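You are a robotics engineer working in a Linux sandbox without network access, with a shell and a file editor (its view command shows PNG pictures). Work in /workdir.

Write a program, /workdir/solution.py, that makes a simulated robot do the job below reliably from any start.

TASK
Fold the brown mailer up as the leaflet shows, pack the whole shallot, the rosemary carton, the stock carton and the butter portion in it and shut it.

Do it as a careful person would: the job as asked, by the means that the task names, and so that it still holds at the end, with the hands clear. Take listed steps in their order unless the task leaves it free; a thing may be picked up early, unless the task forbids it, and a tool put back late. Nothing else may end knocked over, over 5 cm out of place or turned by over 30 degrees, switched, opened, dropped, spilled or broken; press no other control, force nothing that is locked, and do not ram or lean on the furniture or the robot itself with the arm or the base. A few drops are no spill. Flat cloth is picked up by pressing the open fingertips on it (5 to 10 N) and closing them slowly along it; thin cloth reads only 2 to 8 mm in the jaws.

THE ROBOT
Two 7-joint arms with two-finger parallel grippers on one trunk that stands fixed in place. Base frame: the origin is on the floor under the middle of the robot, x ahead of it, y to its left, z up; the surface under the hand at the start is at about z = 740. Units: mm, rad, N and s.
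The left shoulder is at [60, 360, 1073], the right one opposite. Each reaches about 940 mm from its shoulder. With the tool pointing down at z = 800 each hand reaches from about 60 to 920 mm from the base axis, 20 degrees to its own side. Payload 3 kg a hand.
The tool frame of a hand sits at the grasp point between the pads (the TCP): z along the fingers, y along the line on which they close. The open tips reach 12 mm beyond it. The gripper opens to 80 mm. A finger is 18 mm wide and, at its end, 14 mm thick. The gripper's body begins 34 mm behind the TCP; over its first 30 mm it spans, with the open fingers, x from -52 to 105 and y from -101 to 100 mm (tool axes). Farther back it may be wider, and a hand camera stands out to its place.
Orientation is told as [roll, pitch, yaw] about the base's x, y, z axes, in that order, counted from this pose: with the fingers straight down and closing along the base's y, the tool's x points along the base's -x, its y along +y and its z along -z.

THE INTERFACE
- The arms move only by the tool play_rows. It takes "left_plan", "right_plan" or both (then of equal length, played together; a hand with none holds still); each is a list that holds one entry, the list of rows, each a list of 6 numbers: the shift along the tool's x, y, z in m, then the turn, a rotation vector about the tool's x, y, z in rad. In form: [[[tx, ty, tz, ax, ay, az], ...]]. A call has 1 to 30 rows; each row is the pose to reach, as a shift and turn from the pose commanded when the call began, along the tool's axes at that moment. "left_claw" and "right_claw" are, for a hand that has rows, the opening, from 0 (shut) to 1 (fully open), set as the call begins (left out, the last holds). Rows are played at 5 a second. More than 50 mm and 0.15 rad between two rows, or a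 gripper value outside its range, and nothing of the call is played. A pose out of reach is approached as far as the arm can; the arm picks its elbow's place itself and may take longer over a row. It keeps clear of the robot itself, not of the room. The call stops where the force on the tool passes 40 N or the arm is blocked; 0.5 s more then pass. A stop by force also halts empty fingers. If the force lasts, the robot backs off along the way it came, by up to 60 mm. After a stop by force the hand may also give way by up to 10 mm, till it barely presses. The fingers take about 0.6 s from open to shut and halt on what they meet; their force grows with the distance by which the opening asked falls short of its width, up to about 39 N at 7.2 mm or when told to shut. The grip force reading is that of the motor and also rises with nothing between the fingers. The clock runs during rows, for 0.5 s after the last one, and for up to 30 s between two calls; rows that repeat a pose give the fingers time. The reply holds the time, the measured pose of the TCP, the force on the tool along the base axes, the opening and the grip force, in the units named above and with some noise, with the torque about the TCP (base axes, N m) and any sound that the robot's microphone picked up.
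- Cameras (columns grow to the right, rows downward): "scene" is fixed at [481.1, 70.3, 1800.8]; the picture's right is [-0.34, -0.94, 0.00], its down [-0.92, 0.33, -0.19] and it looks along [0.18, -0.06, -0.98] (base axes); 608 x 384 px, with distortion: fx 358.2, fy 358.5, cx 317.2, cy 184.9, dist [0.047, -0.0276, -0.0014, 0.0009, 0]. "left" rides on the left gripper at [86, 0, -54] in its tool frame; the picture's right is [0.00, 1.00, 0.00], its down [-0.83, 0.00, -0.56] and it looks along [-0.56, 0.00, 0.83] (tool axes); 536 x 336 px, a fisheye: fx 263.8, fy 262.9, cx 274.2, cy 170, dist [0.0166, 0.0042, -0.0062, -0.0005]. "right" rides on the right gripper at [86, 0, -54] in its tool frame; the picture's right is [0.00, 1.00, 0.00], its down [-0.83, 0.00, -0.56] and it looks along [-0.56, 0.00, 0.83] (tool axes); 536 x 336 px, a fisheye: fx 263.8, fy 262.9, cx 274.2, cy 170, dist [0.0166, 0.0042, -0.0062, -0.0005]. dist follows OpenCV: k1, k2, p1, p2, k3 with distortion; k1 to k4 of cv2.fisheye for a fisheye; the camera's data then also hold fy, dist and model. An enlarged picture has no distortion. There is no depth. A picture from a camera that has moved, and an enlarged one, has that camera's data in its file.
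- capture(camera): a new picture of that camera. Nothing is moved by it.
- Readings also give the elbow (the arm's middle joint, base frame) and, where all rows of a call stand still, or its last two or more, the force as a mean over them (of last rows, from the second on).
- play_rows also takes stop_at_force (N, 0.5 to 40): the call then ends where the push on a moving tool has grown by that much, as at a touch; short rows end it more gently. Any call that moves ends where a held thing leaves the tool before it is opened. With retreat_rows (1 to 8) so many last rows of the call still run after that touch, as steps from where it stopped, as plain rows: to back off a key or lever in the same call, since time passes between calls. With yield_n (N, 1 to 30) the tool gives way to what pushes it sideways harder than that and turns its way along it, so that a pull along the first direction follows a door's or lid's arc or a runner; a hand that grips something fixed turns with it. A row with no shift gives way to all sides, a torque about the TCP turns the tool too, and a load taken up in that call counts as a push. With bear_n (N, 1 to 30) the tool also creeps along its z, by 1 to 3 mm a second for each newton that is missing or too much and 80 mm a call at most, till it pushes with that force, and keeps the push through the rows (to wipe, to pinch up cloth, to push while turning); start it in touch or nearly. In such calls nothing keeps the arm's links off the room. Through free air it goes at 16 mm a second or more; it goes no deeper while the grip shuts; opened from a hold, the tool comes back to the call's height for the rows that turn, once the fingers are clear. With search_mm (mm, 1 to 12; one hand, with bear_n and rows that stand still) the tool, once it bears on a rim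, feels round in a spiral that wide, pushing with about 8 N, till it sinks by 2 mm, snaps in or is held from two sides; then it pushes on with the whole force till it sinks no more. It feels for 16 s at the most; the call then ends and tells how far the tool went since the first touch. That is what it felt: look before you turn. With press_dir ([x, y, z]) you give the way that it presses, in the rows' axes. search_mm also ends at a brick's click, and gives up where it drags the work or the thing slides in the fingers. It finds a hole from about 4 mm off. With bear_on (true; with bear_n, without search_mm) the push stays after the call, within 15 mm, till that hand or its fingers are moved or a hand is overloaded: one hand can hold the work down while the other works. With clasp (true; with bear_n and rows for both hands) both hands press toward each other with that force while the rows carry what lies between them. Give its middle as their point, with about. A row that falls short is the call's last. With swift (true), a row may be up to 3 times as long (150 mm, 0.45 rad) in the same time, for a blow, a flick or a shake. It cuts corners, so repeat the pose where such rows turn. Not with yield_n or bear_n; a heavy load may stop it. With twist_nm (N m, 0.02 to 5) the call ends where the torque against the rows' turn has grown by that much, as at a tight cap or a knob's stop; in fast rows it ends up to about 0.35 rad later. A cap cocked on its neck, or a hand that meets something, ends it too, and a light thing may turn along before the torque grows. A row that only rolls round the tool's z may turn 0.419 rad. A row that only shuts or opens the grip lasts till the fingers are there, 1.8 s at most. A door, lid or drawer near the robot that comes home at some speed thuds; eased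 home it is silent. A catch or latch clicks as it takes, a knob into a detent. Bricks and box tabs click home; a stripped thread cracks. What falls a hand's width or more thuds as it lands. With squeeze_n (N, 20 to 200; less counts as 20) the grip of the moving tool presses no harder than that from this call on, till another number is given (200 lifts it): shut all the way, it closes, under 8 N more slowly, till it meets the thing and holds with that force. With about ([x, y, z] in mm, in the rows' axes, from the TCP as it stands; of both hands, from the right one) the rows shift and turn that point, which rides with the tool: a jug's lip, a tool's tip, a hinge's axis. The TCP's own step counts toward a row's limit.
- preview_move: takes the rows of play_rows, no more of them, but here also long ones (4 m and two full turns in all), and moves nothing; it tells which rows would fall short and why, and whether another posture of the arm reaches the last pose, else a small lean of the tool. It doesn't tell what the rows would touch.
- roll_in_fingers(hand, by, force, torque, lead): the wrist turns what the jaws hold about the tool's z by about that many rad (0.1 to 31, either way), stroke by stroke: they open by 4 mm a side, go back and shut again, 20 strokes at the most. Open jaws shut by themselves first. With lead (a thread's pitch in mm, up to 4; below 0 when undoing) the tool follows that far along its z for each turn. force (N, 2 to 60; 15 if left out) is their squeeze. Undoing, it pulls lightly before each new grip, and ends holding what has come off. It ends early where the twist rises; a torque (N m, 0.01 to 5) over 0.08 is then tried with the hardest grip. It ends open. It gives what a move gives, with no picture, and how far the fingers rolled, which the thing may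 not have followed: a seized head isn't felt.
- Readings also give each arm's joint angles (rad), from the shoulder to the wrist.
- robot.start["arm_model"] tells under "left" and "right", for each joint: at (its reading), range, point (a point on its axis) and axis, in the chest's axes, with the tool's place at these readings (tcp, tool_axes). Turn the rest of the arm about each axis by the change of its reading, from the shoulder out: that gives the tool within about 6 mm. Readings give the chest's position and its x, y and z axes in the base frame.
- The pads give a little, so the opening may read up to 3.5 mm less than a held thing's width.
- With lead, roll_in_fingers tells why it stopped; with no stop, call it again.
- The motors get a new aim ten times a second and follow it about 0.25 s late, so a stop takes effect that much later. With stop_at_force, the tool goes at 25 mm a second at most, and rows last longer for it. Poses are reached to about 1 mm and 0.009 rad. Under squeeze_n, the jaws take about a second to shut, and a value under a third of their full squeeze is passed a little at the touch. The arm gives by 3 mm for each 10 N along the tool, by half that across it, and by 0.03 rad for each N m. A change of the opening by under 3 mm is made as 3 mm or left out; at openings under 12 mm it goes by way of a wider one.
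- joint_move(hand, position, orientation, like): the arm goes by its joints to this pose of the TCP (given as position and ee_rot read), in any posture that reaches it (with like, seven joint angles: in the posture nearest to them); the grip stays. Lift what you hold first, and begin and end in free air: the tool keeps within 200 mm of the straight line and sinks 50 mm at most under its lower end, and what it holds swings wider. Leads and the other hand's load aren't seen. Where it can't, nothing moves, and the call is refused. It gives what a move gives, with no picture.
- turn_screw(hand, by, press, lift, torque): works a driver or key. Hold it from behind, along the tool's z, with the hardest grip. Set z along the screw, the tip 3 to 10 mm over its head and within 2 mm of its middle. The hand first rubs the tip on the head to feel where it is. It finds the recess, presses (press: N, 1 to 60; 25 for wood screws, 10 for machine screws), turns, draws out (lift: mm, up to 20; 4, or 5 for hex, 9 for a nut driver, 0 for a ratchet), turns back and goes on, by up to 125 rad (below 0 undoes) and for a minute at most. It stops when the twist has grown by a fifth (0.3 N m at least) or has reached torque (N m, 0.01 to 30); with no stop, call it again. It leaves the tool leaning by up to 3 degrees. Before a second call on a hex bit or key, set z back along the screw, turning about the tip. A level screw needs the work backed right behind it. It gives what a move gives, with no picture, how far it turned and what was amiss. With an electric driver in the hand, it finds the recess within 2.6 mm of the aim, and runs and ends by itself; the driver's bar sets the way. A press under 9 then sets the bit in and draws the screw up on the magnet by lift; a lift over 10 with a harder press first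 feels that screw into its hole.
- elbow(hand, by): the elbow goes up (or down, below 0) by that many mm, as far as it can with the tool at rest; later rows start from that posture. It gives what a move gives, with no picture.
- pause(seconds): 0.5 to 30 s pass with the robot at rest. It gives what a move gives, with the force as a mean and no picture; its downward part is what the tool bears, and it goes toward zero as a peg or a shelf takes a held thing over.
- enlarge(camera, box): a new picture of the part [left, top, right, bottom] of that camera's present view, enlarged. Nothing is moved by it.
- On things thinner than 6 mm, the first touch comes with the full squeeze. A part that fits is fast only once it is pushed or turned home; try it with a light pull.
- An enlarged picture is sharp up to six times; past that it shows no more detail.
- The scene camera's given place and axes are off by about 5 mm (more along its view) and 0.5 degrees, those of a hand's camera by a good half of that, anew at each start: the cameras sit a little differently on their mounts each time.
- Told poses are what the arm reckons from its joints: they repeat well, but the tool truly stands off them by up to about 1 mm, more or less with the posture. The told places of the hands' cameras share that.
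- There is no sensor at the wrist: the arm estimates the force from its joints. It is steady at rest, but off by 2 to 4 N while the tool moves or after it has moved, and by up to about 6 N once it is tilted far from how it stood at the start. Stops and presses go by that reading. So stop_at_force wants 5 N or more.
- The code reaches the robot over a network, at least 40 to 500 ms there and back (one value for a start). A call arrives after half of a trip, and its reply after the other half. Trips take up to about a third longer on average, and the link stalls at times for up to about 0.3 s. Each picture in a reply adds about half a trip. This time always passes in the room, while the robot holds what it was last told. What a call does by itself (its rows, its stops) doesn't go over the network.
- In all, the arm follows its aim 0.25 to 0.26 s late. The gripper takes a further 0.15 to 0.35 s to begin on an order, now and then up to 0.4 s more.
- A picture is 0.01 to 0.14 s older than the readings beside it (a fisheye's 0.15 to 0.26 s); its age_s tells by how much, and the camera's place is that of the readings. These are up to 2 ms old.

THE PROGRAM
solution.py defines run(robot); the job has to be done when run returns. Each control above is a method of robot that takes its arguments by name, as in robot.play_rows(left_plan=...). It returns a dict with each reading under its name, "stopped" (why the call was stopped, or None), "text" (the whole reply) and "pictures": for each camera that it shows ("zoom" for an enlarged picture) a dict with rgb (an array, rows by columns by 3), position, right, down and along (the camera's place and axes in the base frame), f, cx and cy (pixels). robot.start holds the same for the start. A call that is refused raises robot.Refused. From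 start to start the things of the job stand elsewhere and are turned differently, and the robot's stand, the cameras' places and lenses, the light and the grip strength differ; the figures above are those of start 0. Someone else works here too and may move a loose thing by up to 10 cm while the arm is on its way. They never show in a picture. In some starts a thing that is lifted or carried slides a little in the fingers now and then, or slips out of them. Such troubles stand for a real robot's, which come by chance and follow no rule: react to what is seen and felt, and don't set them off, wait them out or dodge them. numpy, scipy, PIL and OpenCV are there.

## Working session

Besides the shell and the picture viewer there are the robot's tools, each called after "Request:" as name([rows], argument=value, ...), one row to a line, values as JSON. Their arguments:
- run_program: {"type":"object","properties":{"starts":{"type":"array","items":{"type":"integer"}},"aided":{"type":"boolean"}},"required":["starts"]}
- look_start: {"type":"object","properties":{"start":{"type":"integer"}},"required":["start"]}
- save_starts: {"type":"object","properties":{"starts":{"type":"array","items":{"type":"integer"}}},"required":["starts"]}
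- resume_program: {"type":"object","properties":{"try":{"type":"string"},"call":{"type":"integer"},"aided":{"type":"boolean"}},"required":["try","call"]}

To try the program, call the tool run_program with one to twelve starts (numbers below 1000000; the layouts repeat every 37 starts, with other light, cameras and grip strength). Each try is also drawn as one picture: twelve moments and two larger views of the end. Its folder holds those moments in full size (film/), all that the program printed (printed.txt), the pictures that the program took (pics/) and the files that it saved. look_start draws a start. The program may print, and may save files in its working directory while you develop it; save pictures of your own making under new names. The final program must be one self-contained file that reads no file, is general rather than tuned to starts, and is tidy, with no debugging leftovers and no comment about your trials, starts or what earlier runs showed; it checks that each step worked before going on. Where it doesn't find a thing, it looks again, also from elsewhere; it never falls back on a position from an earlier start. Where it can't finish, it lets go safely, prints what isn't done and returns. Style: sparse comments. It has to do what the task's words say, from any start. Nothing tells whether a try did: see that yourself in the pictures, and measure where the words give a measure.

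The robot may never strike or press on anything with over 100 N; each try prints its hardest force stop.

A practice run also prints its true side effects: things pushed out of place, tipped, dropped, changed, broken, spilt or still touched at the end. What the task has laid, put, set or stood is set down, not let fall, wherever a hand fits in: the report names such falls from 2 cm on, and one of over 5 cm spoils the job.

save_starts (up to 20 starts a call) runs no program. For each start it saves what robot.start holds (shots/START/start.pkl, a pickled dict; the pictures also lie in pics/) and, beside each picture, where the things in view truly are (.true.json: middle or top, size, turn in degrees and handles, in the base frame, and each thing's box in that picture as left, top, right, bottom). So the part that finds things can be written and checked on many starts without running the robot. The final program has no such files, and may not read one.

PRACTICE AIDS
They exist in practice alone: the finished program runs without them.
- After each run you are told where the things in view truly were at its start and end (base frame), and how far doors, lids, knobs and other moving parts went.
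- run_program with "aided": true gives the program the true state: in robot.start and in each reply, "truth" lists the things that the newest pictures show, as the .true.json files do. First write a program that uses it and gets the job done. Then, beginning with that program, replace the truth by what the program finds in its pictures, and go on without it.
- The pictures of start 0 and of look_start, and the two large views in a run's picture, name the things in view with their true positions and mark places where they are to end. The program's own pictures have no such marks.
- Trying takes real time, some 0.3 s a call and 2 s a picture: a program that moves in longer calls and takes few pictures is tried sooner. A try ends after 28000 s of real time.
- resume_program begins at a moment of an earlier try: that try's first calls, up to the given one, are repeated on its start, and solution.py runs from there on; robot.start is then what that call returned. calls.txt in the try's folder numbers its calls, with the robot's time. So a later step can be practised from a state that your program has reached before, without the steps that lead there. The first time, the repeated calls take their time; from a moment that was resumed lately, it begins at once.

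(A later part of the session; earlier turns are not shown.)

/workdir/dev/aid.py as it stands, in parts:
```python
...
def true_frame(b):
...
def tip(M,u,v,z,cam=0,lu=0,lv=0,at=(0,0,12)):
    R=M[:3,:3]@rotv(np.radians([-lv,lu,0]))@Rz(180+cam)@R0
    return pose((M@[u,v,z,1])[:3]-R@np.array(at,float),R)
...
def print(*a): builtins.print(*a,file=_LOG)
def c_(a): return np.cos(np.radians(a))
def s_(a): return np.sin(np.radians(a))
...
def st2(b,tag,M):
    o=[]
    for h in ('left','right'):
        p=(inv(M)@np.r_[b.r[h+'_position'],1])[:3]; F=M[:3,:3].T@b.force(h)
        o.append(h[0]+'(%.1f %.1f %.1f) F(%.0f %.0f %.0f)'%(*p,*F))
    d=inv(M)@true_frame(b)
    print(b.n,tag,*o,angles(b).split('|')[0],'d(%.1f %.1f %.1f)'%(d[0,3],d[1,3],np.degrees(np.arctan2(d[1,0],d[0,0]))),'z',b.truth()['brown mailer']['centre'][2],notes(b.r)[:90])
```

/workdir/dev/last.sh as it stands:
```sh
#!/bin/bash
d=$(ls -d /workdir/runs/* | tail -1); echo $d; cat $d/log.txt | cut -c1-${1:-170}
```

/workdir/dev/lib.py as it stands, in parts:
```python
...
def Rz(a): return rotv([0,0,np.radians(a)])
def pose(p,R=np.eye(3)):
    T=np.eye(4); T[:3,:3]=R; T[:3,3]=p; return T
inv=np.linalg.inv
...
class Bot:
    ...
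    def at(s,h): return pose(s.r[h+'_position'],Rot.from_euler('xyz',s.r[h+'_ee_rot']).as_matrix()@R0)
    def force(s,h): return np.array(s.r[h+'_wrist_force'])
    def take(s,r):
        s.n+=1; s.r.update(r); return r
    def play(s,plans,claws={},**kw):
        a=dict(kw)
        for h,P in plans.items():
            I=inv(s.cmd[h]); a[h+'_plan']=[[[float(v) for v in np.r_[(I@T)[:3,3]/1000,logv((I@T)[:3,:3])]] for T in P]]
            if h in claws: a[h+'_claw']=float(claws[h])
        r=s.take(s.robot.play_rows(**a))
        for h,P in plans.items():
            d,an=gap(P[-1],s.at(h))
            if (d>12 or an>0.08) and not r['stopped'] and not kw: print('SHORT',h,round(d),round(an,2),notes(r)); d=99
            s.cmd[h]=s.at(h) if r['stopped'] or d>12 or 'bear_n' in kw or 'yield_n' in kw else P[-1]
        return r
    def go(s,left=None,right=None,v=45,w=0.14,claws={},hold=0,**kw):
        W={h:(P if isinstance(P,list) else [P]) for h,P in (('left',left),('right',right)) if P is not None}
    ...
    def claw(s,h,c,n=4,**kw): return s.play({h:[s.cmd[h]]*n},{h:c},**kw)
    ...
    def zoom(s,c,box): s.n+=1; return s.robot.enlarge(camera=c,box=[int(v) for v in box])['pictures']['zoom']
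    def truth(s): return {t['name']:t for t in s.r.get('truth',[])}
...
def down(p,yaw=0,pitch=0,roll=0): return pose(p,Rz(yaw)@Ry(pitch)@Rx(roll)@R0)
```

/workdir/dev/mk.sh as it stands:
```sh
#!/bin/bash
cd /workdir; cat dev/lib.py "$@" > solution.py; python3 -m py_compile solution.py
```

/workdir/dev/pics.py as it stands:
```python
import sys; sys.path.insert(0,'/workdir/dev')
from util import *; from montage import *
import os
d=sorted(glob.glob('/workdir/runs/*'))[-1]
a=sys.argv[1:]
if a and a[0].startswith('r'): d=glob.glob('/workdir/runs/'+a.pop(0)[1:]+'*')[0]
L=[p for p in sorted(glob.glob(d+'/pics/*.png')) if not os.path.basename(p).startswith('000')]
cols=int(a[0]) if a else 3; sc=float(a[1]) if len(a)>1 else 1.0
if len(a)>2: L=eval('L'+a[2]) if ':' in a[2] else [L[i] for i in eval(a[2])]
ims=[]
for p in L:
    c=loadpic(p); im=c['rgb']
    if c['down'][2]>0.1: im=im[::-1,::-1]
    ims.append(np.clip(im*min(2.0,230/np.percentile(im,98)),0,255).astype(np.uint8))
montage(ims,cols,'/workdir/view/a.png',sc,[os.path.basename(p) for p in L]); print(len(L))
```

```bash
cd /workdir; python3 - <<'E'
s=open('dev/lib.py').read()
s=s.replace("""            s.cmd[h]=s.at(h) if r['stopped'] or d>12 or 'bear_n' in kw or 'yield_n' in kw else P[-1]
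""","""            s.cmd[h]=s.at(h) if r['stopped'] or d>12 or 'bear_n' in kw or 'yield_n' in kw else P[-1]
        if r['stopped'] and 'passed its limit' in r['text']: s.cmd={h:s.at(h) for h in s.cmd}
""")
open('dev/lib.py','w').write(s)
E
cat > dev/e2.py <<'E'
def main(b):
    M=true_frame(b); robot=b.robot; U=-30
    Bot.play=_play
    b.go(left=tip(M,U,-160,120,0),right=tip(M,U,5,120,90,0,20),claws={'left':0,'right':1})
    b.go(right=tip(M,U,5,12,90,0,20,(9,0,12)))
    b.go(right=tip(M,U,5,3.2-9,90,0,20,(9,0,12)),v=4,hold=2); st2(b,'bear',M)
    now=lambda: b.truth()['brown mailer front wall']['now']
    A=(0,-13.5,12)
    T=lambda v,z,l=0: tip(M,U,v,z,0,0,-l,at=A)
    for k in range(3):
        M=true_frame(b)
        b.go(left=[T(-140,15),T(-136,3),T(-135,0)],v=8,hold=1)
        b.go(left=T(-129,0),v=2,hold=1); st2(b,'edge',M)
        for a0 in (0,20):
            b.go(left=[T(-69-(60-min(a,6)*0.3)*c_(a),63*s_(a)) for a in range(a0+2,a0+21,2)],hold=1); st2(b,f'a{a0+20}',M)
        b.go(left=T(-150,45),v=10,hold=2); st2(b,'away',M)
        if now()>4: break
    A=(-9,0,12); T=lambda v,z,l=0: tip(M,U,v,z,-90,0,-l,at=A)
    b.go(left=T(-160,50),right=[tip(M,U,5,15,90,0,20,(9,0,12)),tip(M,U,45,15,90,0,28,(9,0,12))])
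    b.go(right=tip(M,U,45,3.2-9,90,0,28,(9,0,12)),v=4,hold=2); st2(b,'bear',M)
    def W(a,e=14):
        if a<90: return T(-69-63*c_(a)-1.6*s_(a),max(2,1.6+63*s_(a)-1.6*c_(a)-e),18)
        return T(-69-(63-e)*c_(a)-1.6*s_(a),1.6+(63-e)*s_(a)-1.6*c_(a),18)
    for tg,wait in ((60,0),(90,0),(90,25),(110,0),(125,0),(140,0),(140,20),(160,0)):
        M=true_frame(b)
        a0=now(); p=W(a0); o=pose(M[:3,:3]@[0,-12,0])@p
        b.go(left=[pose([0,0,b.cmd['left'][2,3]-o[2,3]])@o,o,p],v=15)
        al=np.linspace(a0,tg,13)
        b.go(left=[W(a) for a in al[1:]],hold=3); st2(b,f'to{tg}',M)
        if wait: b.take(robot.pause(seconds=wait)); st2(b,'held',M)
        b.go(left=[W(a) for a in np.linspace(tg,tg-20,5)]+[pose(M[:3,:3]@[0,-25,25])@W(tg-20),pose(M[:3,:3]@[0,-60,25])@W(tg-20)],hold=3); st2(b,'free',M)
    b.take(robot.pause(seconds=30)); st2(b,'later',M)
E
dev/mk.sh dev/aid.py dev/e2.py
```

```text
(no output)
```

Request:
run_program(starts=[5], aided=true)

```text
start 5: the program ran to its end; ended at 165 s after 37 calls; force stops 11, the hardest at 49 N; side effects: kit box is still touched; kit box front is still touched; picture: runs/021_start5/film.png
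truly, at the start (base frame, mm): brown mailer middle [613.0, 9.0, 742.0], turned -172.0 degrees; whole shallot middle [640.0, 304.0, 755.0], turned -166.0 degrees; brown mailer inside top [614.0, 5.0, 743.0], turned -172.0 degrees; rosemary carton middle [480.0, 249.0, 751.0], turned -50.0 degrees; stock carton middle [588.0, -419.0, 751.0], turned 68.0 degrees; butter portion middle [448.0, -336.0, 751.0], turned 58.0 degrees; brown mailer right lid wing middle [523.0, -208.0, 742.0], turned to 0.0 degrees (shut 90.0, open 0.0); brown mailer front wall middle [599.0, 108.0, 742.0], turned to -0.0 degrees (shut 90.0, open 0.0); brown mailer lid middle [642.0, -189.0, 742.0], turned to -0.0 degrees (shut 90.0, open 0.0); brown mailer tuck flap middle [655.0, -283.0, 742.0], turned to 0.0 degrees (shut 90.0, open 0.0); brown mailer left front ear middle [734.0, 126.0, 742.0], turned to -0.0 degrees (shut 90.0, open 0.0); brown mailer right back ear middle [493.0, -109.0, 742.0], turned to -0.0 degrees (shut 90.0, open 0.0); brown mailer right front ear middle [465.0, 88.0, 742.0], turned to -0.0 degrees (shut 90.0, open 0.0); brown mailer back wall middle [628.0, -91.0, 742.0], turned to 0.0 degrees (shut 90.0, open 0.0); brown mailer left outer wall middle [752.0, 29.0, 742.0], turned to 0.0 degrees (shut 90.0, open 0.0); brown mailer right outer wall middle [475.0, -11.0, 742.0], turned to 0.0 degrees (shut 90.0, open 0.0)
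truly, at the end (base frame, mm): brown mailer middle [652.0, -158.0, 741.0], turned -174.0 degrees; whole shallot middle [640.0, 304.0, 755.0], turned -166.0 degrees; brown mailer inside top [652.0, -162.0, 743.0], turned -174.0 degrees; rosemary carton middle [480.0, 249.0, 751.0], turned -50.0 degrees; stock carton middle [558.0, -506.0, 751.0], turned 52.0 degrees; butter portion middle [448.0, -336.0, 751.0], turned 58.0 degrees; brown mailer front wall middle [646.0, -97.0, 772.0], turned to 104.9 degrees (shut 90.0, open 0.0); brown mailer left front ear middle [781.0, -83.0, 771.0], turned to -0.0 degrees (shut 90.0, open 0.0); brown mailer left outer wall middle [791.0, -144.0, 742.0], turned to 0.1 degrees (shut 90.0, open 0.0); brown mailer left wall top middle [826.0, -140.0, 742.0], turned to 0.1 degrees (shut 90.0, open 0.0); brown mailer back wall middle [662.0, -258.0, 741.0], turned to 0.0 degrees (shut 90.0, open 0.0); brown mailer right front ear middle [510.0, -110.0, 771.0], turned to -0.0 degrees (shut 90.0, open 0.0); brown mailer left back ear middle [797.0, -243.0, 742.0], turned to 0.2 degrees (shut 90.0, open 0.0); brown mailer left inner wall middle [860.0, -137.0, 742.0], turned to 0.1 degrees (shut 90.0, open 0.0); brown mailer right outer wall middle [513.0, -171.0, 742.0], turned to 0.1 degrees (shut 90.0, open 0.0); brown mailer right wall top middle [478.0, -175.0, 742.0], turned to -0.0 degrees (shut 90.0, open 0.0)
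truly, parts that move: brown mailer right lid wing turns from 90 (shut) to 0 (open) degrees: 0 at the start, 0 to 0 on the way, 0 at the end; brown mailer front wall turns from 90 (shut) to 0 (open) degrees: -0 at the start, -0 to 108.8 on the way, 104.9 at the end; brown mailer lid turns from 90 (shut) to 0 (open) degrees: -0 at the start, -0 to -0 on the way, -0 at the end; brown mailer tuck flap turns from 90 (shut) to 0 (open) degrees: 0 at the start, 0 to 0 on the way, 0 at the end; brown mailer left front ear turns from 90 (shut) to 0 (open) degrees: -0 at the start, -0 to -0 on the way, -0 at the end; brown mailer right back ear turns from 90 (shut) to 0 (open) degrees: -0 at the start, -0 to 0.1 on the way, 0.1 at the end; brown mailer right front ear turns from 90 (shut) to 0 (open) degrees: -0 at the start, -0 to -0 on the way, -0 at the end; brown mailer back wall turns from 90 (shut) to 0 (open) degrees: 0 at the start, 0 to 1.3 on the way, 0 at the end
```

```bash
cd /workdir; dev/last.sh 150
```

```text
/workdir/runs/021_start5
3 bear l(-29.5 -159.9 132.5) F(-1 1 0) r(-31.1 0.5 18.0) F(3 -1 18)   d(-1.0 -0.2 -0.1) z 741.0 
5 edge l(-30.4 -145.6 12.3) F(-0 -4 1) r(-30.1 0.6 18.0) F(3 -1 18)   d(0.0 0.0 0.0) z 741.0 
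6 a20 l(-30.8 -141.4 31.8) F(-4 -7 -4) r(-30.2 1.5 18.0) F(3 0 18) F=18  d(-0.4 0.7 0.0) z 741.0 
7 a40 l(-30.6 -130.9 52.1) F(-1 -7 -1) r(-30.3 1.6 18.0) F(3 1 18) F=39  d(-0.4 0.7 0.0) z 741.0 
8 away l(-29.8 -162.7 57.2) F(-0 4 -0) r(-30.3 1.6 18.1) F(3 0 18) F=15  d(-0.4 0.7 0.0) z 741.0 
10 bear l(-29.5 -169.1 62.3) F(-0 1 -0) r(-30.1 41.7 18.4) F(5 -1 18) F=15  d(-0.5 0.7 -0.1) z 741.0 
12 to60 l(-30.8 -153.9 14.2) F(0 1 1) r(-29.8 41.0 18.7) F(-1 -1 -0) F=15  d(-0.5 -0.1 0.2) z 741.0 stops so far: 2, the hardest at 40 N / stopped in 
13 free l(-29.6 -190.0 60.2) F(-2 3 2) r(-29.7 41.2 18.8) F(-1 -2 -0) F=16  d(-1.0 16.1 0.1) z 741.0 stops so far: 2, the hardest at 40 N
15 to90 l(-30.2 -84.6 58.6) F(-1 -3 -1) r(-29.1 26.2 20.3) F(-1 1 4) F=57 B=1  d(-0.1 28.4 0.1) z 743.0 stops so far: 3, the hardest at 40 N
16 free l(-30.1 -164.5 79.4) F(-1 1 1) r(-28.5 25.7 18.8) F(-0 -2 0) F=27  d(-0.6 28.0 -0.2) z 741.0 stops so far: 3, the hardest at 40 N
18 to90 l(-29.7 -83.6 58.5) F(-0 -3 -0) r(-27.9 -2.4 19.7) F(-0 0 3) F=65 B=1  d(0.3 22.0 0.6) z 742.0 stops so far: 3, the hardest at 40 N
19 held l(-29.8 -83.5 58.5) F(-1 -2 -0) r(-27.9 -2.4 19.7) F(-0 0 3) F=65 B=1  d(0.1 22.3 0.5) z 742.0 stops so far: 3, the hardest at 40 N
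20 free l(-29.3 -164.5 79.3) F(-1 2 -0) r(-27.8 -2.6 18.8) F(-1 -1 1) F=36  d(0.0 22.2 0.6) z 741.0 stops so far: 3, the hardest at 40 N
22 to110 l(-30.5 -66.8 57.2) F(-1 -4 2) r(-28.5 -23.2 18.7) F(-1 3 1) F=69  d(1.7 34.4 -0.2) z 741.0 stops so far: 3, the hardest at 40 N
23 free l(-29.9 -143.2 83.9) F(-1 3 2) r(-28.3 -25.0 18.9) F(-1 -1 0) F=38  d(1.6 33.9 -0.1) z 742.0 stops so far: 3, the hardest at 40 N
25 to125 l(-34.2 -70.4 60.3) F(1 -3 2) r(-34.0 -44.3 18.8) F(-2 2 -1) F=95  d(-1.9 8.4 -0.6) z 742.0 stops so far: 4, the hardest at 40 N / stopped in
26 free l(-35.5 -64.2 59.9) F(0 -2 0) r(-35.1 -37.1 19.0) F(-2 2 1) F=94  d(-2.7 15.4 -0.9) z 741.0 stops so far: 5, the hardest at 40 N / stopped in 
28 to140 l(-36.1 -59.5 59.4) F(0 -3 1) r(-36.6 -39.6 18.8) F(-2 3 -1) F=105  d(-1.3 10.1 -0.6) z 742.0 stops so far: 6, the hardest at 47 N / stopped 
29 free l(-38.7 -56.1 58.8) F(-1 -0 1) r(-38.7 -34.3 19.0) F(-1 2 -0) F=102  d(-3.4 15.8 -0.7) z 742.0 stops so far: 7, the hardest at 47 N / stopped 
31 to140 l(-33.4 -60.7 58.3) F(-1 -1 1) r(-36.6 -40.2 18.7) F(-2 1 1) F=105  d(-1.7 9.3 -0.2) z 741.0 stops so far: 8, the hardest at 47 N / stopped i
32 held l(-33.7 -60.8 58.2) F(0 -1 1) r(-36.7 -40.3 18.6) F(-2 1 1) F=105  d(-1.7 9.5 -0.2) z 741.0 stops so far: 8, the hardest at 47 N
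33 free l(-36.6 -53.1 58.4) F(0 -2 2) r(-38.6 -32.4 18.7) F(-1 1 1) F=105  d(-2.9 17.3 -0.4) z 741.0 stops so far: 9, the hardest at 47 N / stopped in
35 to160 l(-36.1 -54.6 57.4) F(-4 -2 1) r(-40.2 -35.7 19.8) F(0 1 3) F=109  d(-3.2 12.5 -0.6) z 742.0 stops so far: 10, the hardest at 47 N / stopped 
36 free l(-39.1 -49.3 56.9) F(-1 -5 4) r(-43.0 -28.6 19.0) F(-1 -1 4) F=105  d(-5.3 20.6 -1.0) z 741.0 stops so far: 11, the hardest at 49 N / stopped
37 later l(-39.3 -49.6 57.0) F(-1 -2 2) r(-43.0 -28.6 19.0) F(-1 0 2) F=105  d(-5.3 20.8 -0.9) z 741.0 stops so far: 11, the hardest at 49 N
```

```bash
cd /workdir; sed -n 9,16p runs/021_start5/calls.txt; cat runs/021_start5/printed.txt | head; grep -i stop runs/020_start5/calls.txt | head
```

```text
9 25.8 s play_rows
10 28.2 s play_rows
11 30.7 s play_rows
12 31.8 s play_rows
13 34.9 s play_rows
14 37.7 s play_rows
15 41.5 s play_rows
16 44.4 s play_rows
```

View /workdir/runs/021_start5/film.png

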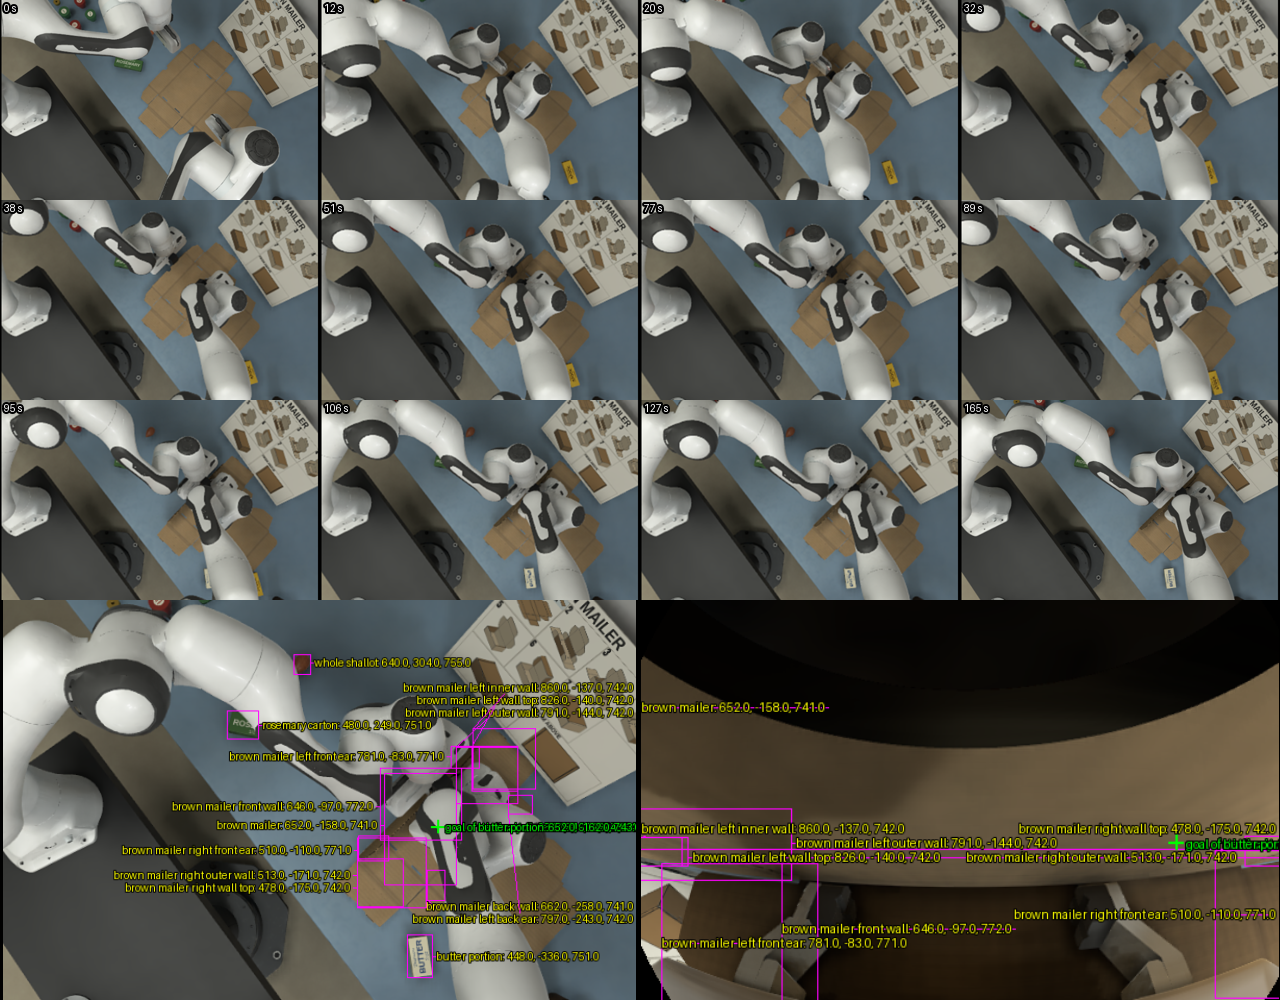

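```bash
cd /workdir; cat > dev/e4.py <<'E'
def main(b):
    robot=b.robot; Bot.play=_play
    b.go(right=down([450,-420,1000],90))
    def rel(): 
        d=inv(true_frame(b))@b.at('left'); return np.r_[d[:2,3],np.degrees(np.arctan2(-d[1,0],-d[0,0]))]
    for mode,P,v in (('bear',8,10),('bear',8,25),('bear',14,10),('pos',4,10),('pos',7,10)):
        M=true_frame(b)
        b.go(left=[tip(M,0,55,40,-90),tip(M,0,55,6,-90)],claws={'left':1},hold=1)
        kw=dict(bear_n=P) if mode=='bear' else {}
        if mode=='bear': b.play({'left':[b.cmd['left']]*5},**kw)
        else: b.go(left=tip(M,0,55,3.2-P,-90),v=3,hold=1)
        out=[f'{mode}{P} v{v} Fz{b.force("left")[2]:.0f}']
        for d,a in (((0,50,0),0),((0,-50,0),0),((0,0,0),20),((0,0,0),-20)):
            r0=rel(); T=b.cmd['left']
            T2=pose(T[:3,3]+d,Rz(a)@T[:3,:3])
            b.go(left=T2,v=v,w=v*0.005,hold=1,**kw)
            out.append(str(np.round(rel()-r0,1).tolist())+f'F{b.force("left")[2]:.0f}'+('STOP' if b.r['stopped'] else ''))
        print(*out)
        b.go(left=pose([0,0,30])@b.cmd['left'])
E
dev/mk.sh dev/aid.py dev/e4.py
```

```text
(no output)
```

Request:
run_program(starts=[5], aided=true)

```text
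start 5: the program ran to its end; ended at 67 s after 36 calls; force stops 10, the hardest at 40 N; side effects: none; picture: runs/022_start5/film.png
truly, at the start (base frame, mm): brown mailer middle [613.0, 9.0, 742.0], turned -172.0 degrees; whole shallot middle [640.0, 304.0, 755.0], turned -166.0 degrees; brown mailer inside top [614.0, 5.0, 743.0], turned -172.0 degrees; rosemary carton middle [480.0, 249.0, 751.0], turned -50.0 degrees; stock carton middle [588.0, -419.0, 751.0], turned 68.0 degrees; butter portion middle [448.0, -336.0, 751.0], turned 58.0 degrees; brown mailer right lid wing middle [523.0, -208.0, 742.0], turned to 0.0 degrees (shut 90.0, open 0.0); brown mailer front wall middle [599.0, 108.0, 742.0], turned to -0.0 degrees (shut 90.0, open 0.0); brown mailer lid middle [642.0, -189.0, 742.0], turned to -0.0 degrees (shut 90.0, open 0.0); brown mailer tuck flap middle [655.0, -283.0, 742.0], turned to 0.0 degrees (shut 90.0, open 0.0); brown mailer left front ear middle [734.0, 126.0, 742.0], turned to -0.0 degrees (shut 90.0, open 0.0); brown mailer right back ear middle [493.0, -109.0, 742.0], turned to -0.0 degrees (shut 90.0, open 0.0); brown mailer right front ear middle [465.0, 88.0, 742.0], turned to -0.0 degrees (shut 90.0, open 0.0); brown mailer back wall middle [628.0, -91.0, 742.0], turned to 0.0 degrees (shut 90.0, open 0.0); brown mailer left outer wall middle [752.0, 29.0, 742.0], turned to 0.0 degrees (shut 90.0, open 0.0); brown mailer right outer wall middle [475.0, -11.0, 742.0], turned to 0.0 degrees (shut 90.0, open 0.0)
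truly, at the end (base frame, mm): brown mailer middle [622.0, 59.0, 741.0], turned -172.0 degrees; whole shallot middle [640.0, 304.0, 755.0], turned -166.0 degrees; brown mailer inside top [622.0, 55.0, 743.0], turned -172.0 degrees; rosemary carton middle [480.0, 249.0, 751.0], turned -50.0 degrees; stock carton middle [588.0, -419.0, 751.0], turned 68.0 degrees; butter portion middle [448.0, -336.0, 751.0], turned 58.0 degrees; brown mailer back wall middle [636.0, -41.0, 742.0], turned to 0.0 degrees (shut 90.0, open 0.0); brown mailer front wall middle [608.0, 158.0, 742.0], turned to 0.1 degrees (shut 90.0, open 0.0); brown mailer left outer wall middle [760.0, 79.0, 742.0], turned to 0.1 degrees (shut 90.0, open 0.0); brown mailer left back ear middle [770.0, -20.0, 742.0], turned to 0.3 degrees (shut 90.0, open 0.0); brown mailer right outer wall middle [483.0, 40.0, 742.0], turned to 0.0 degrees (shut 90.0, open 0.0); brown mailer right back ear middle [501.0, -58.0, 742.0], turned to 0.0 degrees (shut 90.0, open 0.0); brown mailer lid middle [650.0, -138.0, 742.0], turned to -0.0 degrees (shut 90.0, open 0.0); brown mailer left wall top middle [795.0, 84.0, 742.0], turned to -0.0 degrees (shut 90.0, open 0.0); brown mailer right wall top middle [449.0, 35.0, 742.0], turned to -0.0 degrees (shut 90.0, open 0.0); brown mailer left front ear middle [743.0, 176.0, 742.0], turned to 0.0 degrees (shut 90.0, open 0.0)
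truly, parts that move: brown mailer right lid wing turns from 90 (shut) to 0 (open) degrees: 0 at the start, 0 to 0 on the way, 0 at the end; brown mailer front wall turns from 90 (shut) to 0 (open) degrees: -0 at the start, -0 to 0.1 on the way, 0.1 at the end; brown mailer lid turns from 90 (shut) to 0 (open) degrees: -0 at the start, -0 to -0 on the way, -0 at the end; brown mailer tuck flap turns from 90 (shut) to 0 (open) degrees: 0 at the start, 0 to 0 on the way, 0 at the end; brown mailer left front ear turns from 90 (shut) to 0 (open) degrees: -0 at the start, -0 to -0 on the way, 0 at the end; brown mailer right back ear turns from 90 (shut) to 0 (open) degrees: -0 at the start, -0 to -0 on the way, 0 at the end; brown mailer right front ear turns from 90 (shut) to 0 (open) degrees: -0 at the start, -0 to -0 on the way, -0 at the end; brown mailer back wall turns from 90 (shut) to 0 (open) degrees: 0 at the start, 0 to 0 on the way, 0 at the end
```

```bash
cd /workdir; dev/last.sh 200
```

```text
/workdir/runs/022_start5
bear8 v10 Fz7 [-3.8, -29.3, 0.4]F13 [-0.5, 1.4, -0.2]F0STOP [0.0, -0.5, 18.9]F7 [0.8, 1.6, -18.9]F7
bear8 v25 Fz8 [-0.2, -8.4, 0.0]F3STOP [-1.1, 3.9, 0.0]F-0STOP [-0.9, 1.1, 19.1]F8 [0.5, 1.1, -18.2]F9
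bear14 v10 Fz13 [-0.9, -3.4, 0.2]F2STOP [-0.4, 3.8, -0.4]F1STOP [-1.6, -0.6, 18.0]F14 [-0.3, 1.4, -17.6]F15
pos4 v10 Fz7 [-4.6, -35.6, 0.4]F6 [1.4, 6.5, 0.3]F0STOP [-0.1, 0.2, 20.0]F1 [0.0, -0.5, -19.8]F-1
pos7 v10 Fz10 [-2.1, -20.3, 0.2]F11 [-1.2, 1.4, 0.1]F1STOP [0.4, 1.2, 20.0]F1 [-0.0, 0.1, -19.9]F-0
```

```bash
cd /workdir
cat > dev/e2.py <<'E'
def main(b):
    M=true_frame(b); robot=b.robot; U=-30
    b.go(left=tip(M,U,-160,120,0),right=tip(M,U,15,120,90,0,25),claws={'left':0,'right':1})
    b.go(right=tip(M,U,15,12,90,0,25,(9,0,12)))
    b.go(right=tip(M,U,15,3.2-10,90,0,25,(9,0,12)),v=4,hold=2); st2(b,'bear',M)
    now=lambda: b.truth()['brown mailer front wall']['now']
    A=(0,-13.5,12)
    T=lambda v,z,l=0: tip(M,U,v,z,0,0,-l,at=A)
    def path(a):
        l=np.clip((a-20)*0.75,0,30); e=np.clip((a-30)*0.45,0,14); push=3+min(a,6)*0.3 if a<30 else max(1,4.8-(a-30)*0.15)
        d=np.array([-c_(a),s_(a)]); n=np.array([-s_(a),-c_(a)]); C=np.array([-69,1.6])+63*d+1.6*n
        p=C-e*(np.array([-s_(l),c_(l)]) if 90-a>l else d)+[push,0]
        return T(p[0],p[1],l)
    M=true_frame(b)
    b.go(left=[T(-140,15),T(-136,3),T(-135,0)],v=8,hold=1)
    b.go(left=T(-129,0),v=2,hold=1); st2(b,'edge',M)
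    for a0 in (0,20,40,60,80):
        b.go(left=[path(a) for a in np.arange(a0+2.5,a0+21,2.5)],hold=1); st2(b,f'a{a0+20}',M)
    b.go(left=[path(a) for a in (90,80,70)]+[T(-140,60,30),T(-140,110,20)],v=15); st2(b,'away',M)
    b.go(right=[tip(M,U,15,20,90,0,25,(9,0,12)),tip(M,U,260,200,90)])
    def G(a,s=52): return tip(M,40,-69-s*c_(a),1.6+s*s_(a),0,0,a-90,at=(0,0,0))
    for tg in (100,110,120,128,128):
        M=true_frame(b); a0=now()
        b.go(left=[G(a0,100),G(a0)],claws={'left':0.5},v=20)
        b.claw('left',0); st2(b,'pinch',M)
        b.go(left=[G(a) for a in np.linspace(a0,tg,12)[1:]],hold=2); st2(b,f'to{tg}',M); print(b.r['left_torque'],b.r['left_grip_width'])
        b.go(left=[G(a) for a in np.linspace(tg,tg-35,8)[1:]])
        b.claw('left',0.6); st2(b,'free',M)
    b.take(robot.pause(seconds=30)); st2(b,'later',M)
E
dev/mk.sh dev/aid.py dev/e2.py
```

```text
(no output)
```

Request:
run_program(starts=[5], aided=true)

```text
start 5: the program ran to its end; ended at 37 s after 16 calls; force stops 1, the hardest at 40 N; side effects: none; picture: runs/023_start5/film.png
truly, at the start (base frame, mm): brown mailer middle [613.0, 9.0, 742.0], turned -172.0 degrees; whole shallot middle [640.0, 304.0, 755.0], turned -166.0 degrees; brown mailer inside top [614.0, 5.0, 743.0], turned -172.0 degrees; rosemary carton middle [480.0, 249.0, 751.0], turned -50.0 degrees; stock carton middle [588.0, -419.0, 751.0], turned 68.0 degrees; butter portion middle [448.0, -336.0, 751.0], turned 58.0 degrees; brown mailer right lid wing middle [523.0, -208.0, 742.0], turned to 0.0 degrees (shut 90.0, open 0.0); brown mailer front wall middle [599.0, 108.0, 742.0], turned to -0.0 degrees (shut 90.0, open 0.0); brown mailer lid middle [642.0, -189.0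, 742.0], turned to -0.0 degrees (shut 90.0, open 0.0); brown mailer tuck flap middle [655.0, -283.0, 742.0], turned to 0.0 degrees (shut 90.0, open 0.0); brown mailer left front ear middle [734.0, 126.0, 742.0], turned to -0.0 degrees (shut 90.0, open 0.0); brown mailer right back ear middle [493.0, -109.0, 742.0], turned to -0.0 degrees (shut 90.0, open 0.0); brown mailer right front ear middle [465.0, 88.0, 742.0], turned to -0.0 degrees (shut 90.0, open 0.0); brown mailer back wall middle [628.0, -91.0, 742.0], turned to 0.0 degrees (shut 90.0, open 0.0); brown mailer left outer wall middle [752.0, 29.0, 742.0], turned to 0.0 degrees (shut 90.0, open 0.0); brown mailer right outer wall middle [475.0, -11.0, 742.0], turned to 0.0 degrees (shut 90.0, open 0.0)
truly, at the end (base frame, mm): brown mailer middle [616.0, 4.0, 741.0], turned -172.0 degrees; whole shallot middle [640.0, 304.0, 755.0], turned -166.0 degrees; brown mailer inside top [616.0, 0.0, 743.0], turned -172.0 degrees; rosemary carton middle [480.0, 249.0, 751.0], turned -50.0 degrees; stock carton middle [588.0, -419.0, 751.0], turned 68.0 degrees; butter portion middle [448.0, -336.0, 751.0], turned 58.0 degrees; brown mailer front wall middle [603.0, 102.0, 751.0], turned to 17.6 degrees (shut 90.0, open 0.0); brown mailer right front ear middle [468.0, 83.0, 751.0], turned to 0.0 degrees (shut 90.0, open 0.0); brown mailer left front ear middle [738.0, 119.0, 751.0], turned to 0.0 degrees (shut 90.0, open 0.0); brown mailer right outer wall middle [477.0, -15.0, 742.0], turned to 0.3 degrees (shut 90.0, open 0.0); brown mailer tuck flap middle [655.0, -288.0, 742.0], turned to 0.0 degrees (shut 90.0, open 0.0); brown mailer lid middle [642.0, -194.0, 742.0], turned to -0.0 degrees (shut 90.0,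 open 0.0); brown mailer right wall top middle [442.0, -19.0, 742.0], turned to -0.0 degrees (shut 90.0, open 0.0); brown mailer left lid wing middle [762.0, -180.0, 742.0], turned to 0.0 degrees (shut 90.0, open 0.0); brown mailer left outer wall middle [754.0, 22.0, 742.0], turned to 0.1 degrees (shut 90.0, open 0.0); brown mailer right inner wall middle [408.0, -24.0, 742.0], turned to -0.0 degrees (shut 90.0, open 0.0)
truly, parts that move: brown mailer right lid wing turns from 90 (shut) to 0 (open) degrees: 0 at the start, 0 to 0 on the way, 0 at the end; brown mailer front wall turns from 90 (shut) to 0 (open) degrees: -0 at the start, -0 to 35.2 on the way, 17.6 at the end; brown mailer lid turns from 90 (shut) to 0 (open) degrees: -0 at the start, -0 to -0 on the way, -0 at the end; brown mailer tuck flap turns from 90 (shut) to 0 (open) degrees: 0 at the start, 0 to 0 on the way, 0 at the end; brown mailer left front ear turns from 90 (shut) to 0 (open) degrees: -0 at the start, -0 to -0 on the way, 0 at the end; brown mailer right back ear turns from 90 (shut) to 0 (open) degrees: -0 at the start, -0 to 0.2 on the way, 0.2 at the end; brown mailer right front ear turns from 90 (shut) to 0 (open) degrees: -0 at the start, -0 to -0 on the way, 0 at the end; brown mailer back wall turns from 90 (shut) to 0 (open) degrees: 0 at the start, 0 to 0 on the way, 0 at the end
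```

```bash
cd /workdir; dev/last.sh 150
```

```text
/workdir/runs/023_start5
3 bear l(-29.7 -160.4 132.3) F(-1 2 1) r(-30.6 12.0 18.3) F(6 2 20)   d(-1.0 -0.1 -0.0) z 741.0 
5 edge l(-29.6 -145.3 12.8) F(1 -7 2) r(-29.9 12.2 18.3) F(4 0 20)   d(0.0 0.1 -0.1) z 741.0 
6 a20 l(-30.2 -141.6 32.0) F(-3 -7 -4) r(-30.3 12.8 18.3) F(3 1 20) F=18  d(-0.6 0.3 -0.2) z 741.0 
7 a40 l(-30.8 -134.7 45.7) F(-3 -8 1) r(-30.6 13.3 18.3) F(3 2 20) F=35  d(-0.8 1.2 -0.1) z 741.0 
8 a60 l(-30.1 -112.0 47.2) F(-2 2 -1) r(-31.5 14.7 18.3) F(1 3 18) F=18  d(-1.3 5.7 -0.6) z 741.0 
9 a80 l(-29.9 -95.4 53.3) F(-2 1 0) r(-31.6 14.7 18.3) F(2 3 19) F=18  d(-1.3 5.7 -0.6) z 741.0 
GAP 5
10 a100 l(-29.9 -78.6 54.4) F(-2 1 0) r(-31.6 14.6 18.3) F(1 3 19) F=18  d(-1.3 5.5 -0.7) z 741.0 
GAP 13
11 away l(-29.9 -157.0 116.4) F(-0 3 -2) r(-31.7 14.5 18.3) F(2 2 19) F=18  d(-1.4 5.5 -0.7) z 741.0 
ABORT 13 stops so far: 1, the hardest at 40 N / stopped in row 7 (left hand): the force on the tool passed its limit at 40 N (the readings are from af
```

```bash
cd /workdir; cat > dev/e2.py <<'E'
def main(b):
    M=true_frame(b); robot=b.robot; U=-30
    b.go(left=tip(M,U,-160,120,0),right=tip(M,U,15,120,90,0,25),claws={'left':0,'right':1})
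    b.go(right=tip(M,U,15,12,90,0,25,(9,0,12)))
    b.go(right=tip(M,U,15,3.2-10,90,0,25,(9,0,12)),v=4,hold=2); st2(b,'bear',M)
    now=lambda: b.truth()['brown mailer front wall']['now']
    A=(0,-13.5,12)
    T=lambda v,z,l=0: tip(M,U,v,z,0,0,-l,at=A)
    Z=lambda: b.zoom('left',(200,185,300,285))
    M=true_frame(b)
    b.go(left=[T(-140,15),T(-136,3),T(-135,0)],v=8,hold=1)
    b.go(left=T(-129,0),v=2,hold=1); st2(b,'edge',M); Z()
    for a0 in (0,10,20,30):
        b.go(left=[T(-69-(60-min(a,6)*0.3)*c_(a),63*s_(a)) for a in range(a0+2,a0+11,2)],hold=1); st2(b,f'a{a0+10}',M); Z()
    b.go(left=T(-150,45),v=10,hold=2); st2(b,'away',M)
    def path(a):
        l=np.clip((a-15)*0.75,0,30); e=12; push=2
        d=np.array([-c_(a),s_(a)]); n=np.array([-s_(a),-c_(a)]); C=np.array([-69,1.6])+63*d+1.6*n
        p=C-e*(np.array([-s_(l),c_(l)]) if 90-a>l else d)+[push,0]
        return T(p[0],p[1],l)
    M=true_frame(b)
    b.go(left=[T(-142,20),T(-140,4)],v=10,hold=1)
    b.go(left=path(15),v=2,hold=1); st2(b,'again',M); Z()
    for a0 in (15,35,55,75):
        b.go(left=[path(a) for a in np.arange(a0+2.5,a0+21,2.5)],hold=1); st2(b,f'a{a0+20}',M); Z()
    b.go(left=[path(a) for a in (85,75,65)]+[T(-145,55,30),T(-145,110,20)],v=15); st2(b,'away',M)
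    b.go(right=[tip(M,U,15,20,90,0,25,(9,0,12)),tip(M,U,260,200,90)])
    if now()<50: return
    def G(a,s=52): return tip(M,40,-69-s*c_(a),1.6+s*s_(a),0,0,a-90,at=(0,0,0))
    for tg in (100,110,120,128,128):
        M=true_frame(b); a0=now()
        b.go(left=[G(a0,100),G(a0)],claws={'left':0.5},v=20)
        b.claw('left',0); st2(b,'pinch',M)
        b.go(left=[G(a) for a in np.linspace(a0,tg,12)[1:]],hold=2); st2(b,f'to{tg}',M); print(b.r['left_torque'],b.r['left_grip_width'])
        b.go(left=[G(a) for a in np.linspace(tg,tg-35,8)[1:]])
        b.claw('left',0.6); st2(b,'free',M)
    b.take(robot.pause(seconds=30)); st2(b,'later',M)
E
dev/mk.sh dev/aid.py dev/e2.py
```

```text
(no output)
```

Request:
run_program(starts=[5], aided=true)

```text
start 5: the program ran to its end; ended at 51 s after 28 calls; force stops 0; side effects: none; picture: runs/024_start5/film.png
truly, at the start (base frame, mm): brown mailer middle [613.0, 9.0, 742.0], turned -172.0 degrees; whole shallot middle [640.0, 304.0, 755.0], turned -166.0 degrees; brown mailer inside top [614.0, 5.0, 743.0], turned -172.0 degrees; rosemary carton middle [480.0, 249.0, 751.0], turned -50.0 degrees; stock carton middle [588.0, -419.0, 751.0], turned 68.0 degrees; butter portion middle [448.0, -336.0, 751.0], turned 58.0 degrees; brown mailer right lid wing middle [523.0, -208.0, 742.0], turned to 0.0 degrees (shut 90.0, open 0.0); brown mailer front wall middle [599.0, 108.0, 742.0], turned to -0.0 degrees (shut 90.0, open 0.0); brown mailer lid middle [642.0, -189.0, 742.0], turned to -0.0 degrees (shut 90.0, open 0.0); brown mailer tuck flap middle [655.0, -283.0, 742.0], turned to 0.0 degrees (shut 90.0, open 0.0); brown mailer left front ear middle [734.0, 126.0, 742.0], turned to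 -0.0 degrees (shut 90.0, open 0.0); brown mailer right back ear middle [493.0, -109.0, 742.0], turned to -0.0 degrees (shut 90.0, open 0.0); brown mailer right front ear middle [465.0, 88.0, 742.0], turned to -0.0 degrees (shut 90.0, open 0.0); brown mailer back wall middle [628.0, -91.0, 742.0], turned to 0.0 degrees (shut 90.0, open 0.0); brown mailer left outer wall middle [752.0, 29.0, 742.0], turned to 0.0 degrees (shut 90.0, open 0.0); brown mailer right outer wall middle [475.0, -11.0, 742.0], turned to 0.0 degrees (shut 90.0, open 0.0)
truly, at the end (base frame, mm): brown mailer middle [614.0, 8.0, 741.0], turned -172.0 degrees; whole shallot middle [640.0, 304.0, 755.0], turned -166.0 degrees; brown mailer inside top [615.0, 4.0, 743.0], turned -172.0 degrees; rosemary carton middle [480.0, 249.0, 751.0], turned -50.0 degrees; stock carton middle [588.0, -419.0, 751.0], turned 68.0 degrees; butter portion middle [448.0, -336.0, 751.0], turned 58.0 degrees; brown mailer front wall middle [602.0, 97.0, 765.0], turned to 48.9 degrees (shut 90.0, open 0.0); brown mailer left front ear middle [737.0, 115.0, 764.0], turned to 0.0 degrees (shut 90.0, open 0.0); brown mailer right front ear middle [467.0, 77.0, 764.0], turned to -0.0 degrees (shut 90.0, open 0.0); brown mailer tuck flap middle [656.0, -284.0, 742.0], turned to 0.0 degrees (shut 90.0, open 0.0); brown mailer lid middle [642.0, -189.0, 742.0], turned to -0.0 degrees (shut 90.0, open 0.0); brown mailer left outer wall middle [753.0, 28.0, 742.0], turned to 0.0 degrees (shut 90.0, open 0.0); brown mailer left lid wing middle [762.0, -174.0, 742.0], turned to 0.0 degrees (shut 90.0, open 0.0); brown mailer left wall top middle [788.0, 33.0, 742.0], turned to -0.0 degrees (shut 90.0, open 0.0); brown mailer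 right outer wall middle [476.0, -11.0, 742.0], turned to 0.0 degrees (shut 90.0, open 0.0); brown mailer right lid wing middle [523.0, -208.0, 742.0], turned to 0.0 degrees (shut 90.0, open 0.0)
truly, parts that move: brown mailer right lid wing turns from 90 (shut) to 0 (open) degrees: 0 at the start, 0 to 0 on the way, 0 at the end; brown mailer front wall turns from 90 (shut) to 0 (open) degrees: -0 at the start, -0 to 95.5 on the way, 48.9 at the end; brown mailer lid turns from 90 (shut) to 0 (open) degrees: -0 at the start, -0 to -0 on the way, -0 at the end; brown mailer tuck flap turns from 90 (shut) to 0 (open) degrees: 0 at the start, 0 to 0 on the way, 0 at the end; brown mailer left front ear turns from 90 (shut) to 0 (open) degrees: -0 at the start, -0 to -0 on the way, 0 at the end; brown mailer right back ear turns from 90 (shut) to 0 (open) degrees: -0 at the start, -0 to 0.1 on the way, 0.1 at the end; brown mailer right front ear turns from 90 (shut) to 0 (open) degrees: -0 at the start, -0 to -0 on the way, -0 at the end; brown mailer back wall turns from 90 (shut) to 0 (open) degrees: 0 at the start, 0 to 0 on the way, 0 at the end
```

```bash
cd /workdir; dev/last.sh 150; python3 dev/pics.py 5 0.55
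```

```text
/workdir/runs/024_start5
3 bear l(-29.6 -160.0 132.0) F(-1 2 1) r(-30.6 11.7 18.3) F(6 -0 20)   d(-0.7 -0.1 -0.2) z 741.0 
5 edge l(-29.7 -145.4 12.7) F(-1 -7 1) r(-30.0 11.7 18.3) F(4 0 20)   d(-0.0 -0.0 0.0) z 741.0 
7 a10 l(-30.6 -143.7 21.3) F(-2 -7 -3) r(-30.5 12.2 18.3) F(4 1 19) F=8  d(-0.3 0.7 0.3) z 741.0 
9 a20 l(-30.6 -141.5 32.1) F(-3 -7 -3) r(-30.5 12.3 18.3) F(4 1 19) F=18  d(-0.6 0.8 0.0) z 741.0 
GAP 14
11 a30 l(-30.5 -137.3 42.1) F(-2 -7 -1) r(-30.6 12.4 18.3) F(4 1 19) F=28  d(-0.7 0.8 0.0) z 741.0 
GAP 13
13 a40 l(-30.6 -130.7 52.2) F(-1 -7 -0) r(-30.6 12.5 18.3) F(3 1 19) F=39  d(-0.7 0.9 -0.0) z 741.0 
15 away l(-30.0 -163.4 57.6) F(-1 2 -0) r(-30.6 12.5 18.3) F(3 1 19) F=15  d(-0.7 0.9 -0.0) z 741.0 
17 again l(-29.4 -143.3 16.2) F(1 -3 -1) r(-29.9 11.5 18.3) F(3 1 19) F=15  d(0.0 -0.0 0.0) z 741.0 
19 a35 l(-29.6 -133.9 33.0) F(-0 -4 -1) r(-30.0 11.5 18.3) F(3 1 19) F=35  d(0.0 -0.0 0.0) z 741.0 
21 a55 l(-30.2 -117.3 45.7) F(-2 -2 -3) r(-30.1 11.6 18.3) F(3 1 19) F=56  d(-0.2 0.0 0.0) z 741.0 
23 a75 l(-30.0 -101.3 53.5) F(-3 -3 -2) r(-30.1 11.6 18.3) F(4 1 19) F=75  d(-0.2 0.0 0.0) z 741.0 
GAP 8
25 a95 l(-30.1 -83.5 55.7) F(-1 -3 -1) r(-30.1 11.6 18.3) F(3 1 19) F=96  d(-0.2 0.0 0.0) z 741.0 
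27 away l(-30.4 -162.6 116.8) F(-1 2 -0) r(-30.2 11.5 18.3) F(2 -1 18) F=49  d(-0.2 -0.1 0.0) z 741.0 
10
```

View /workdir/view/a.png

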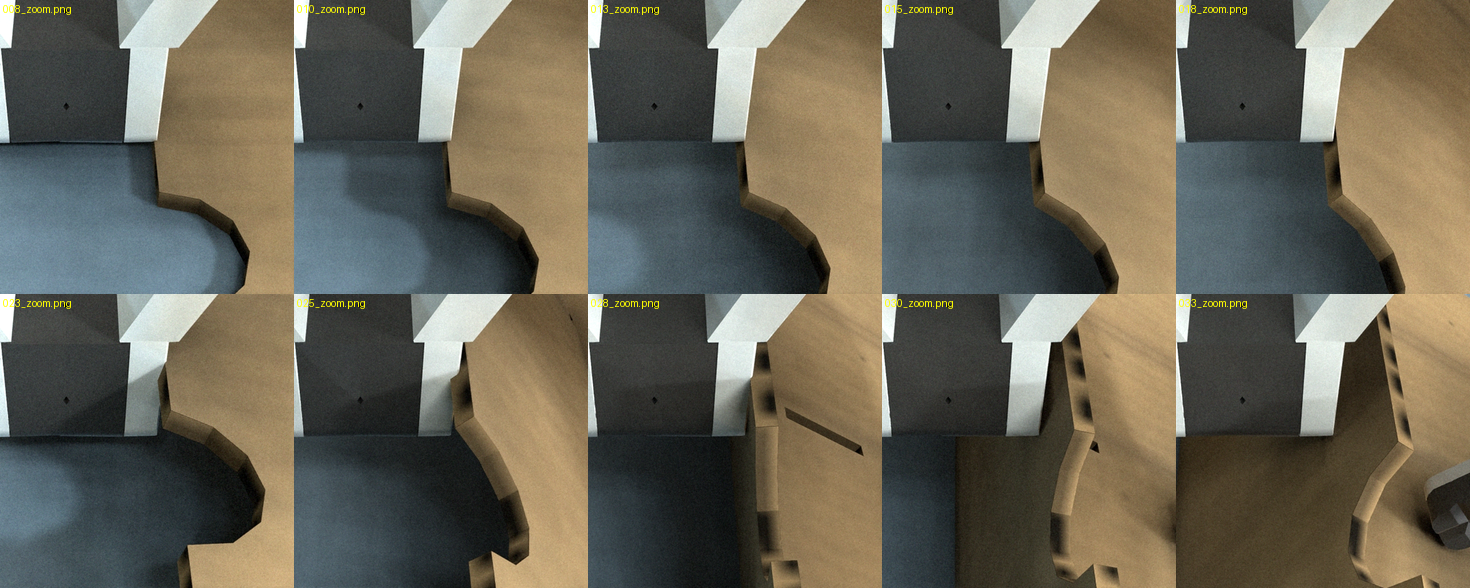

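```bash
cd /workdir; cat > dev/e2.py <<'E'
def main(b):
    M=true_frame(b); robot=b.robot; U=-30
    b.cmd['right']=tip(M,U,15,3.2-10,90,0,25,(9,0,12))
    now=lambda: b.truth()['brown mailer front wall']['now']
    A=(0,-13.5,12)
    T=lambda v,z,l=0: tip(M,U,v,z,0,0,-l,at=A)
    def path(a):
        l=np.clip((a-15)*0.75,0,30) if a<100 else 30-(a-100)*0.4; e=12; push=1
        d=np.array([-c_(a),s_(a)]); n=np.array([-s_(a),-c_(a)]); C=np.array([-69,1.6])+63*d+1.6*n
        p=C-e*(np.array([-s_(l),c_(l)]) if 90-a>l else d)+[push,0]
        return T(p[0],p[1],l)
    def swing(a0,a1,tag): b.go(left=[path(a) for a in np.linspace(a0,a1,int(abs(a1-a0)/5)+1)[1:]],hold=2); st2(b,tag,M)
    swing(95,35,'free'); swing(35,95,'95')
    b.take(robot.pause(seconds=30)); swing(95,35,'held30')
    swing(35,95,'95')
    for k in range(3): b.take(robot.pause(seconds=30))
    swing(95,35,'held90')
    for k in range(4): swing(35,95,'95'); swing(95,35,'rep')
    swing(35,95,'95'); swing(95,80,'80')
    b.go(right=[tip(M,U,15,12,90,0,25,(9,0,12))],left=path(45))
    b.go(right=[tip(M,U,60,12,90,0,38,(9,0,12))]);  b.go(right=[tip(M,U,60,3.2-9,90,0,38,(9,0,12))],v=4,hold=2); st2(b,'bear',M)
    for tg in (115,135,150,165):
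        M=true_frame(b); swing(45,tg,f'{tg}'); swing(tg,45,'free')
    b.take(robot.pause(seconds=30)); st2(b,'later',M)
E
dev/mk.sh dev/aid.py dev/e2.py
```

```text
(no output)
```

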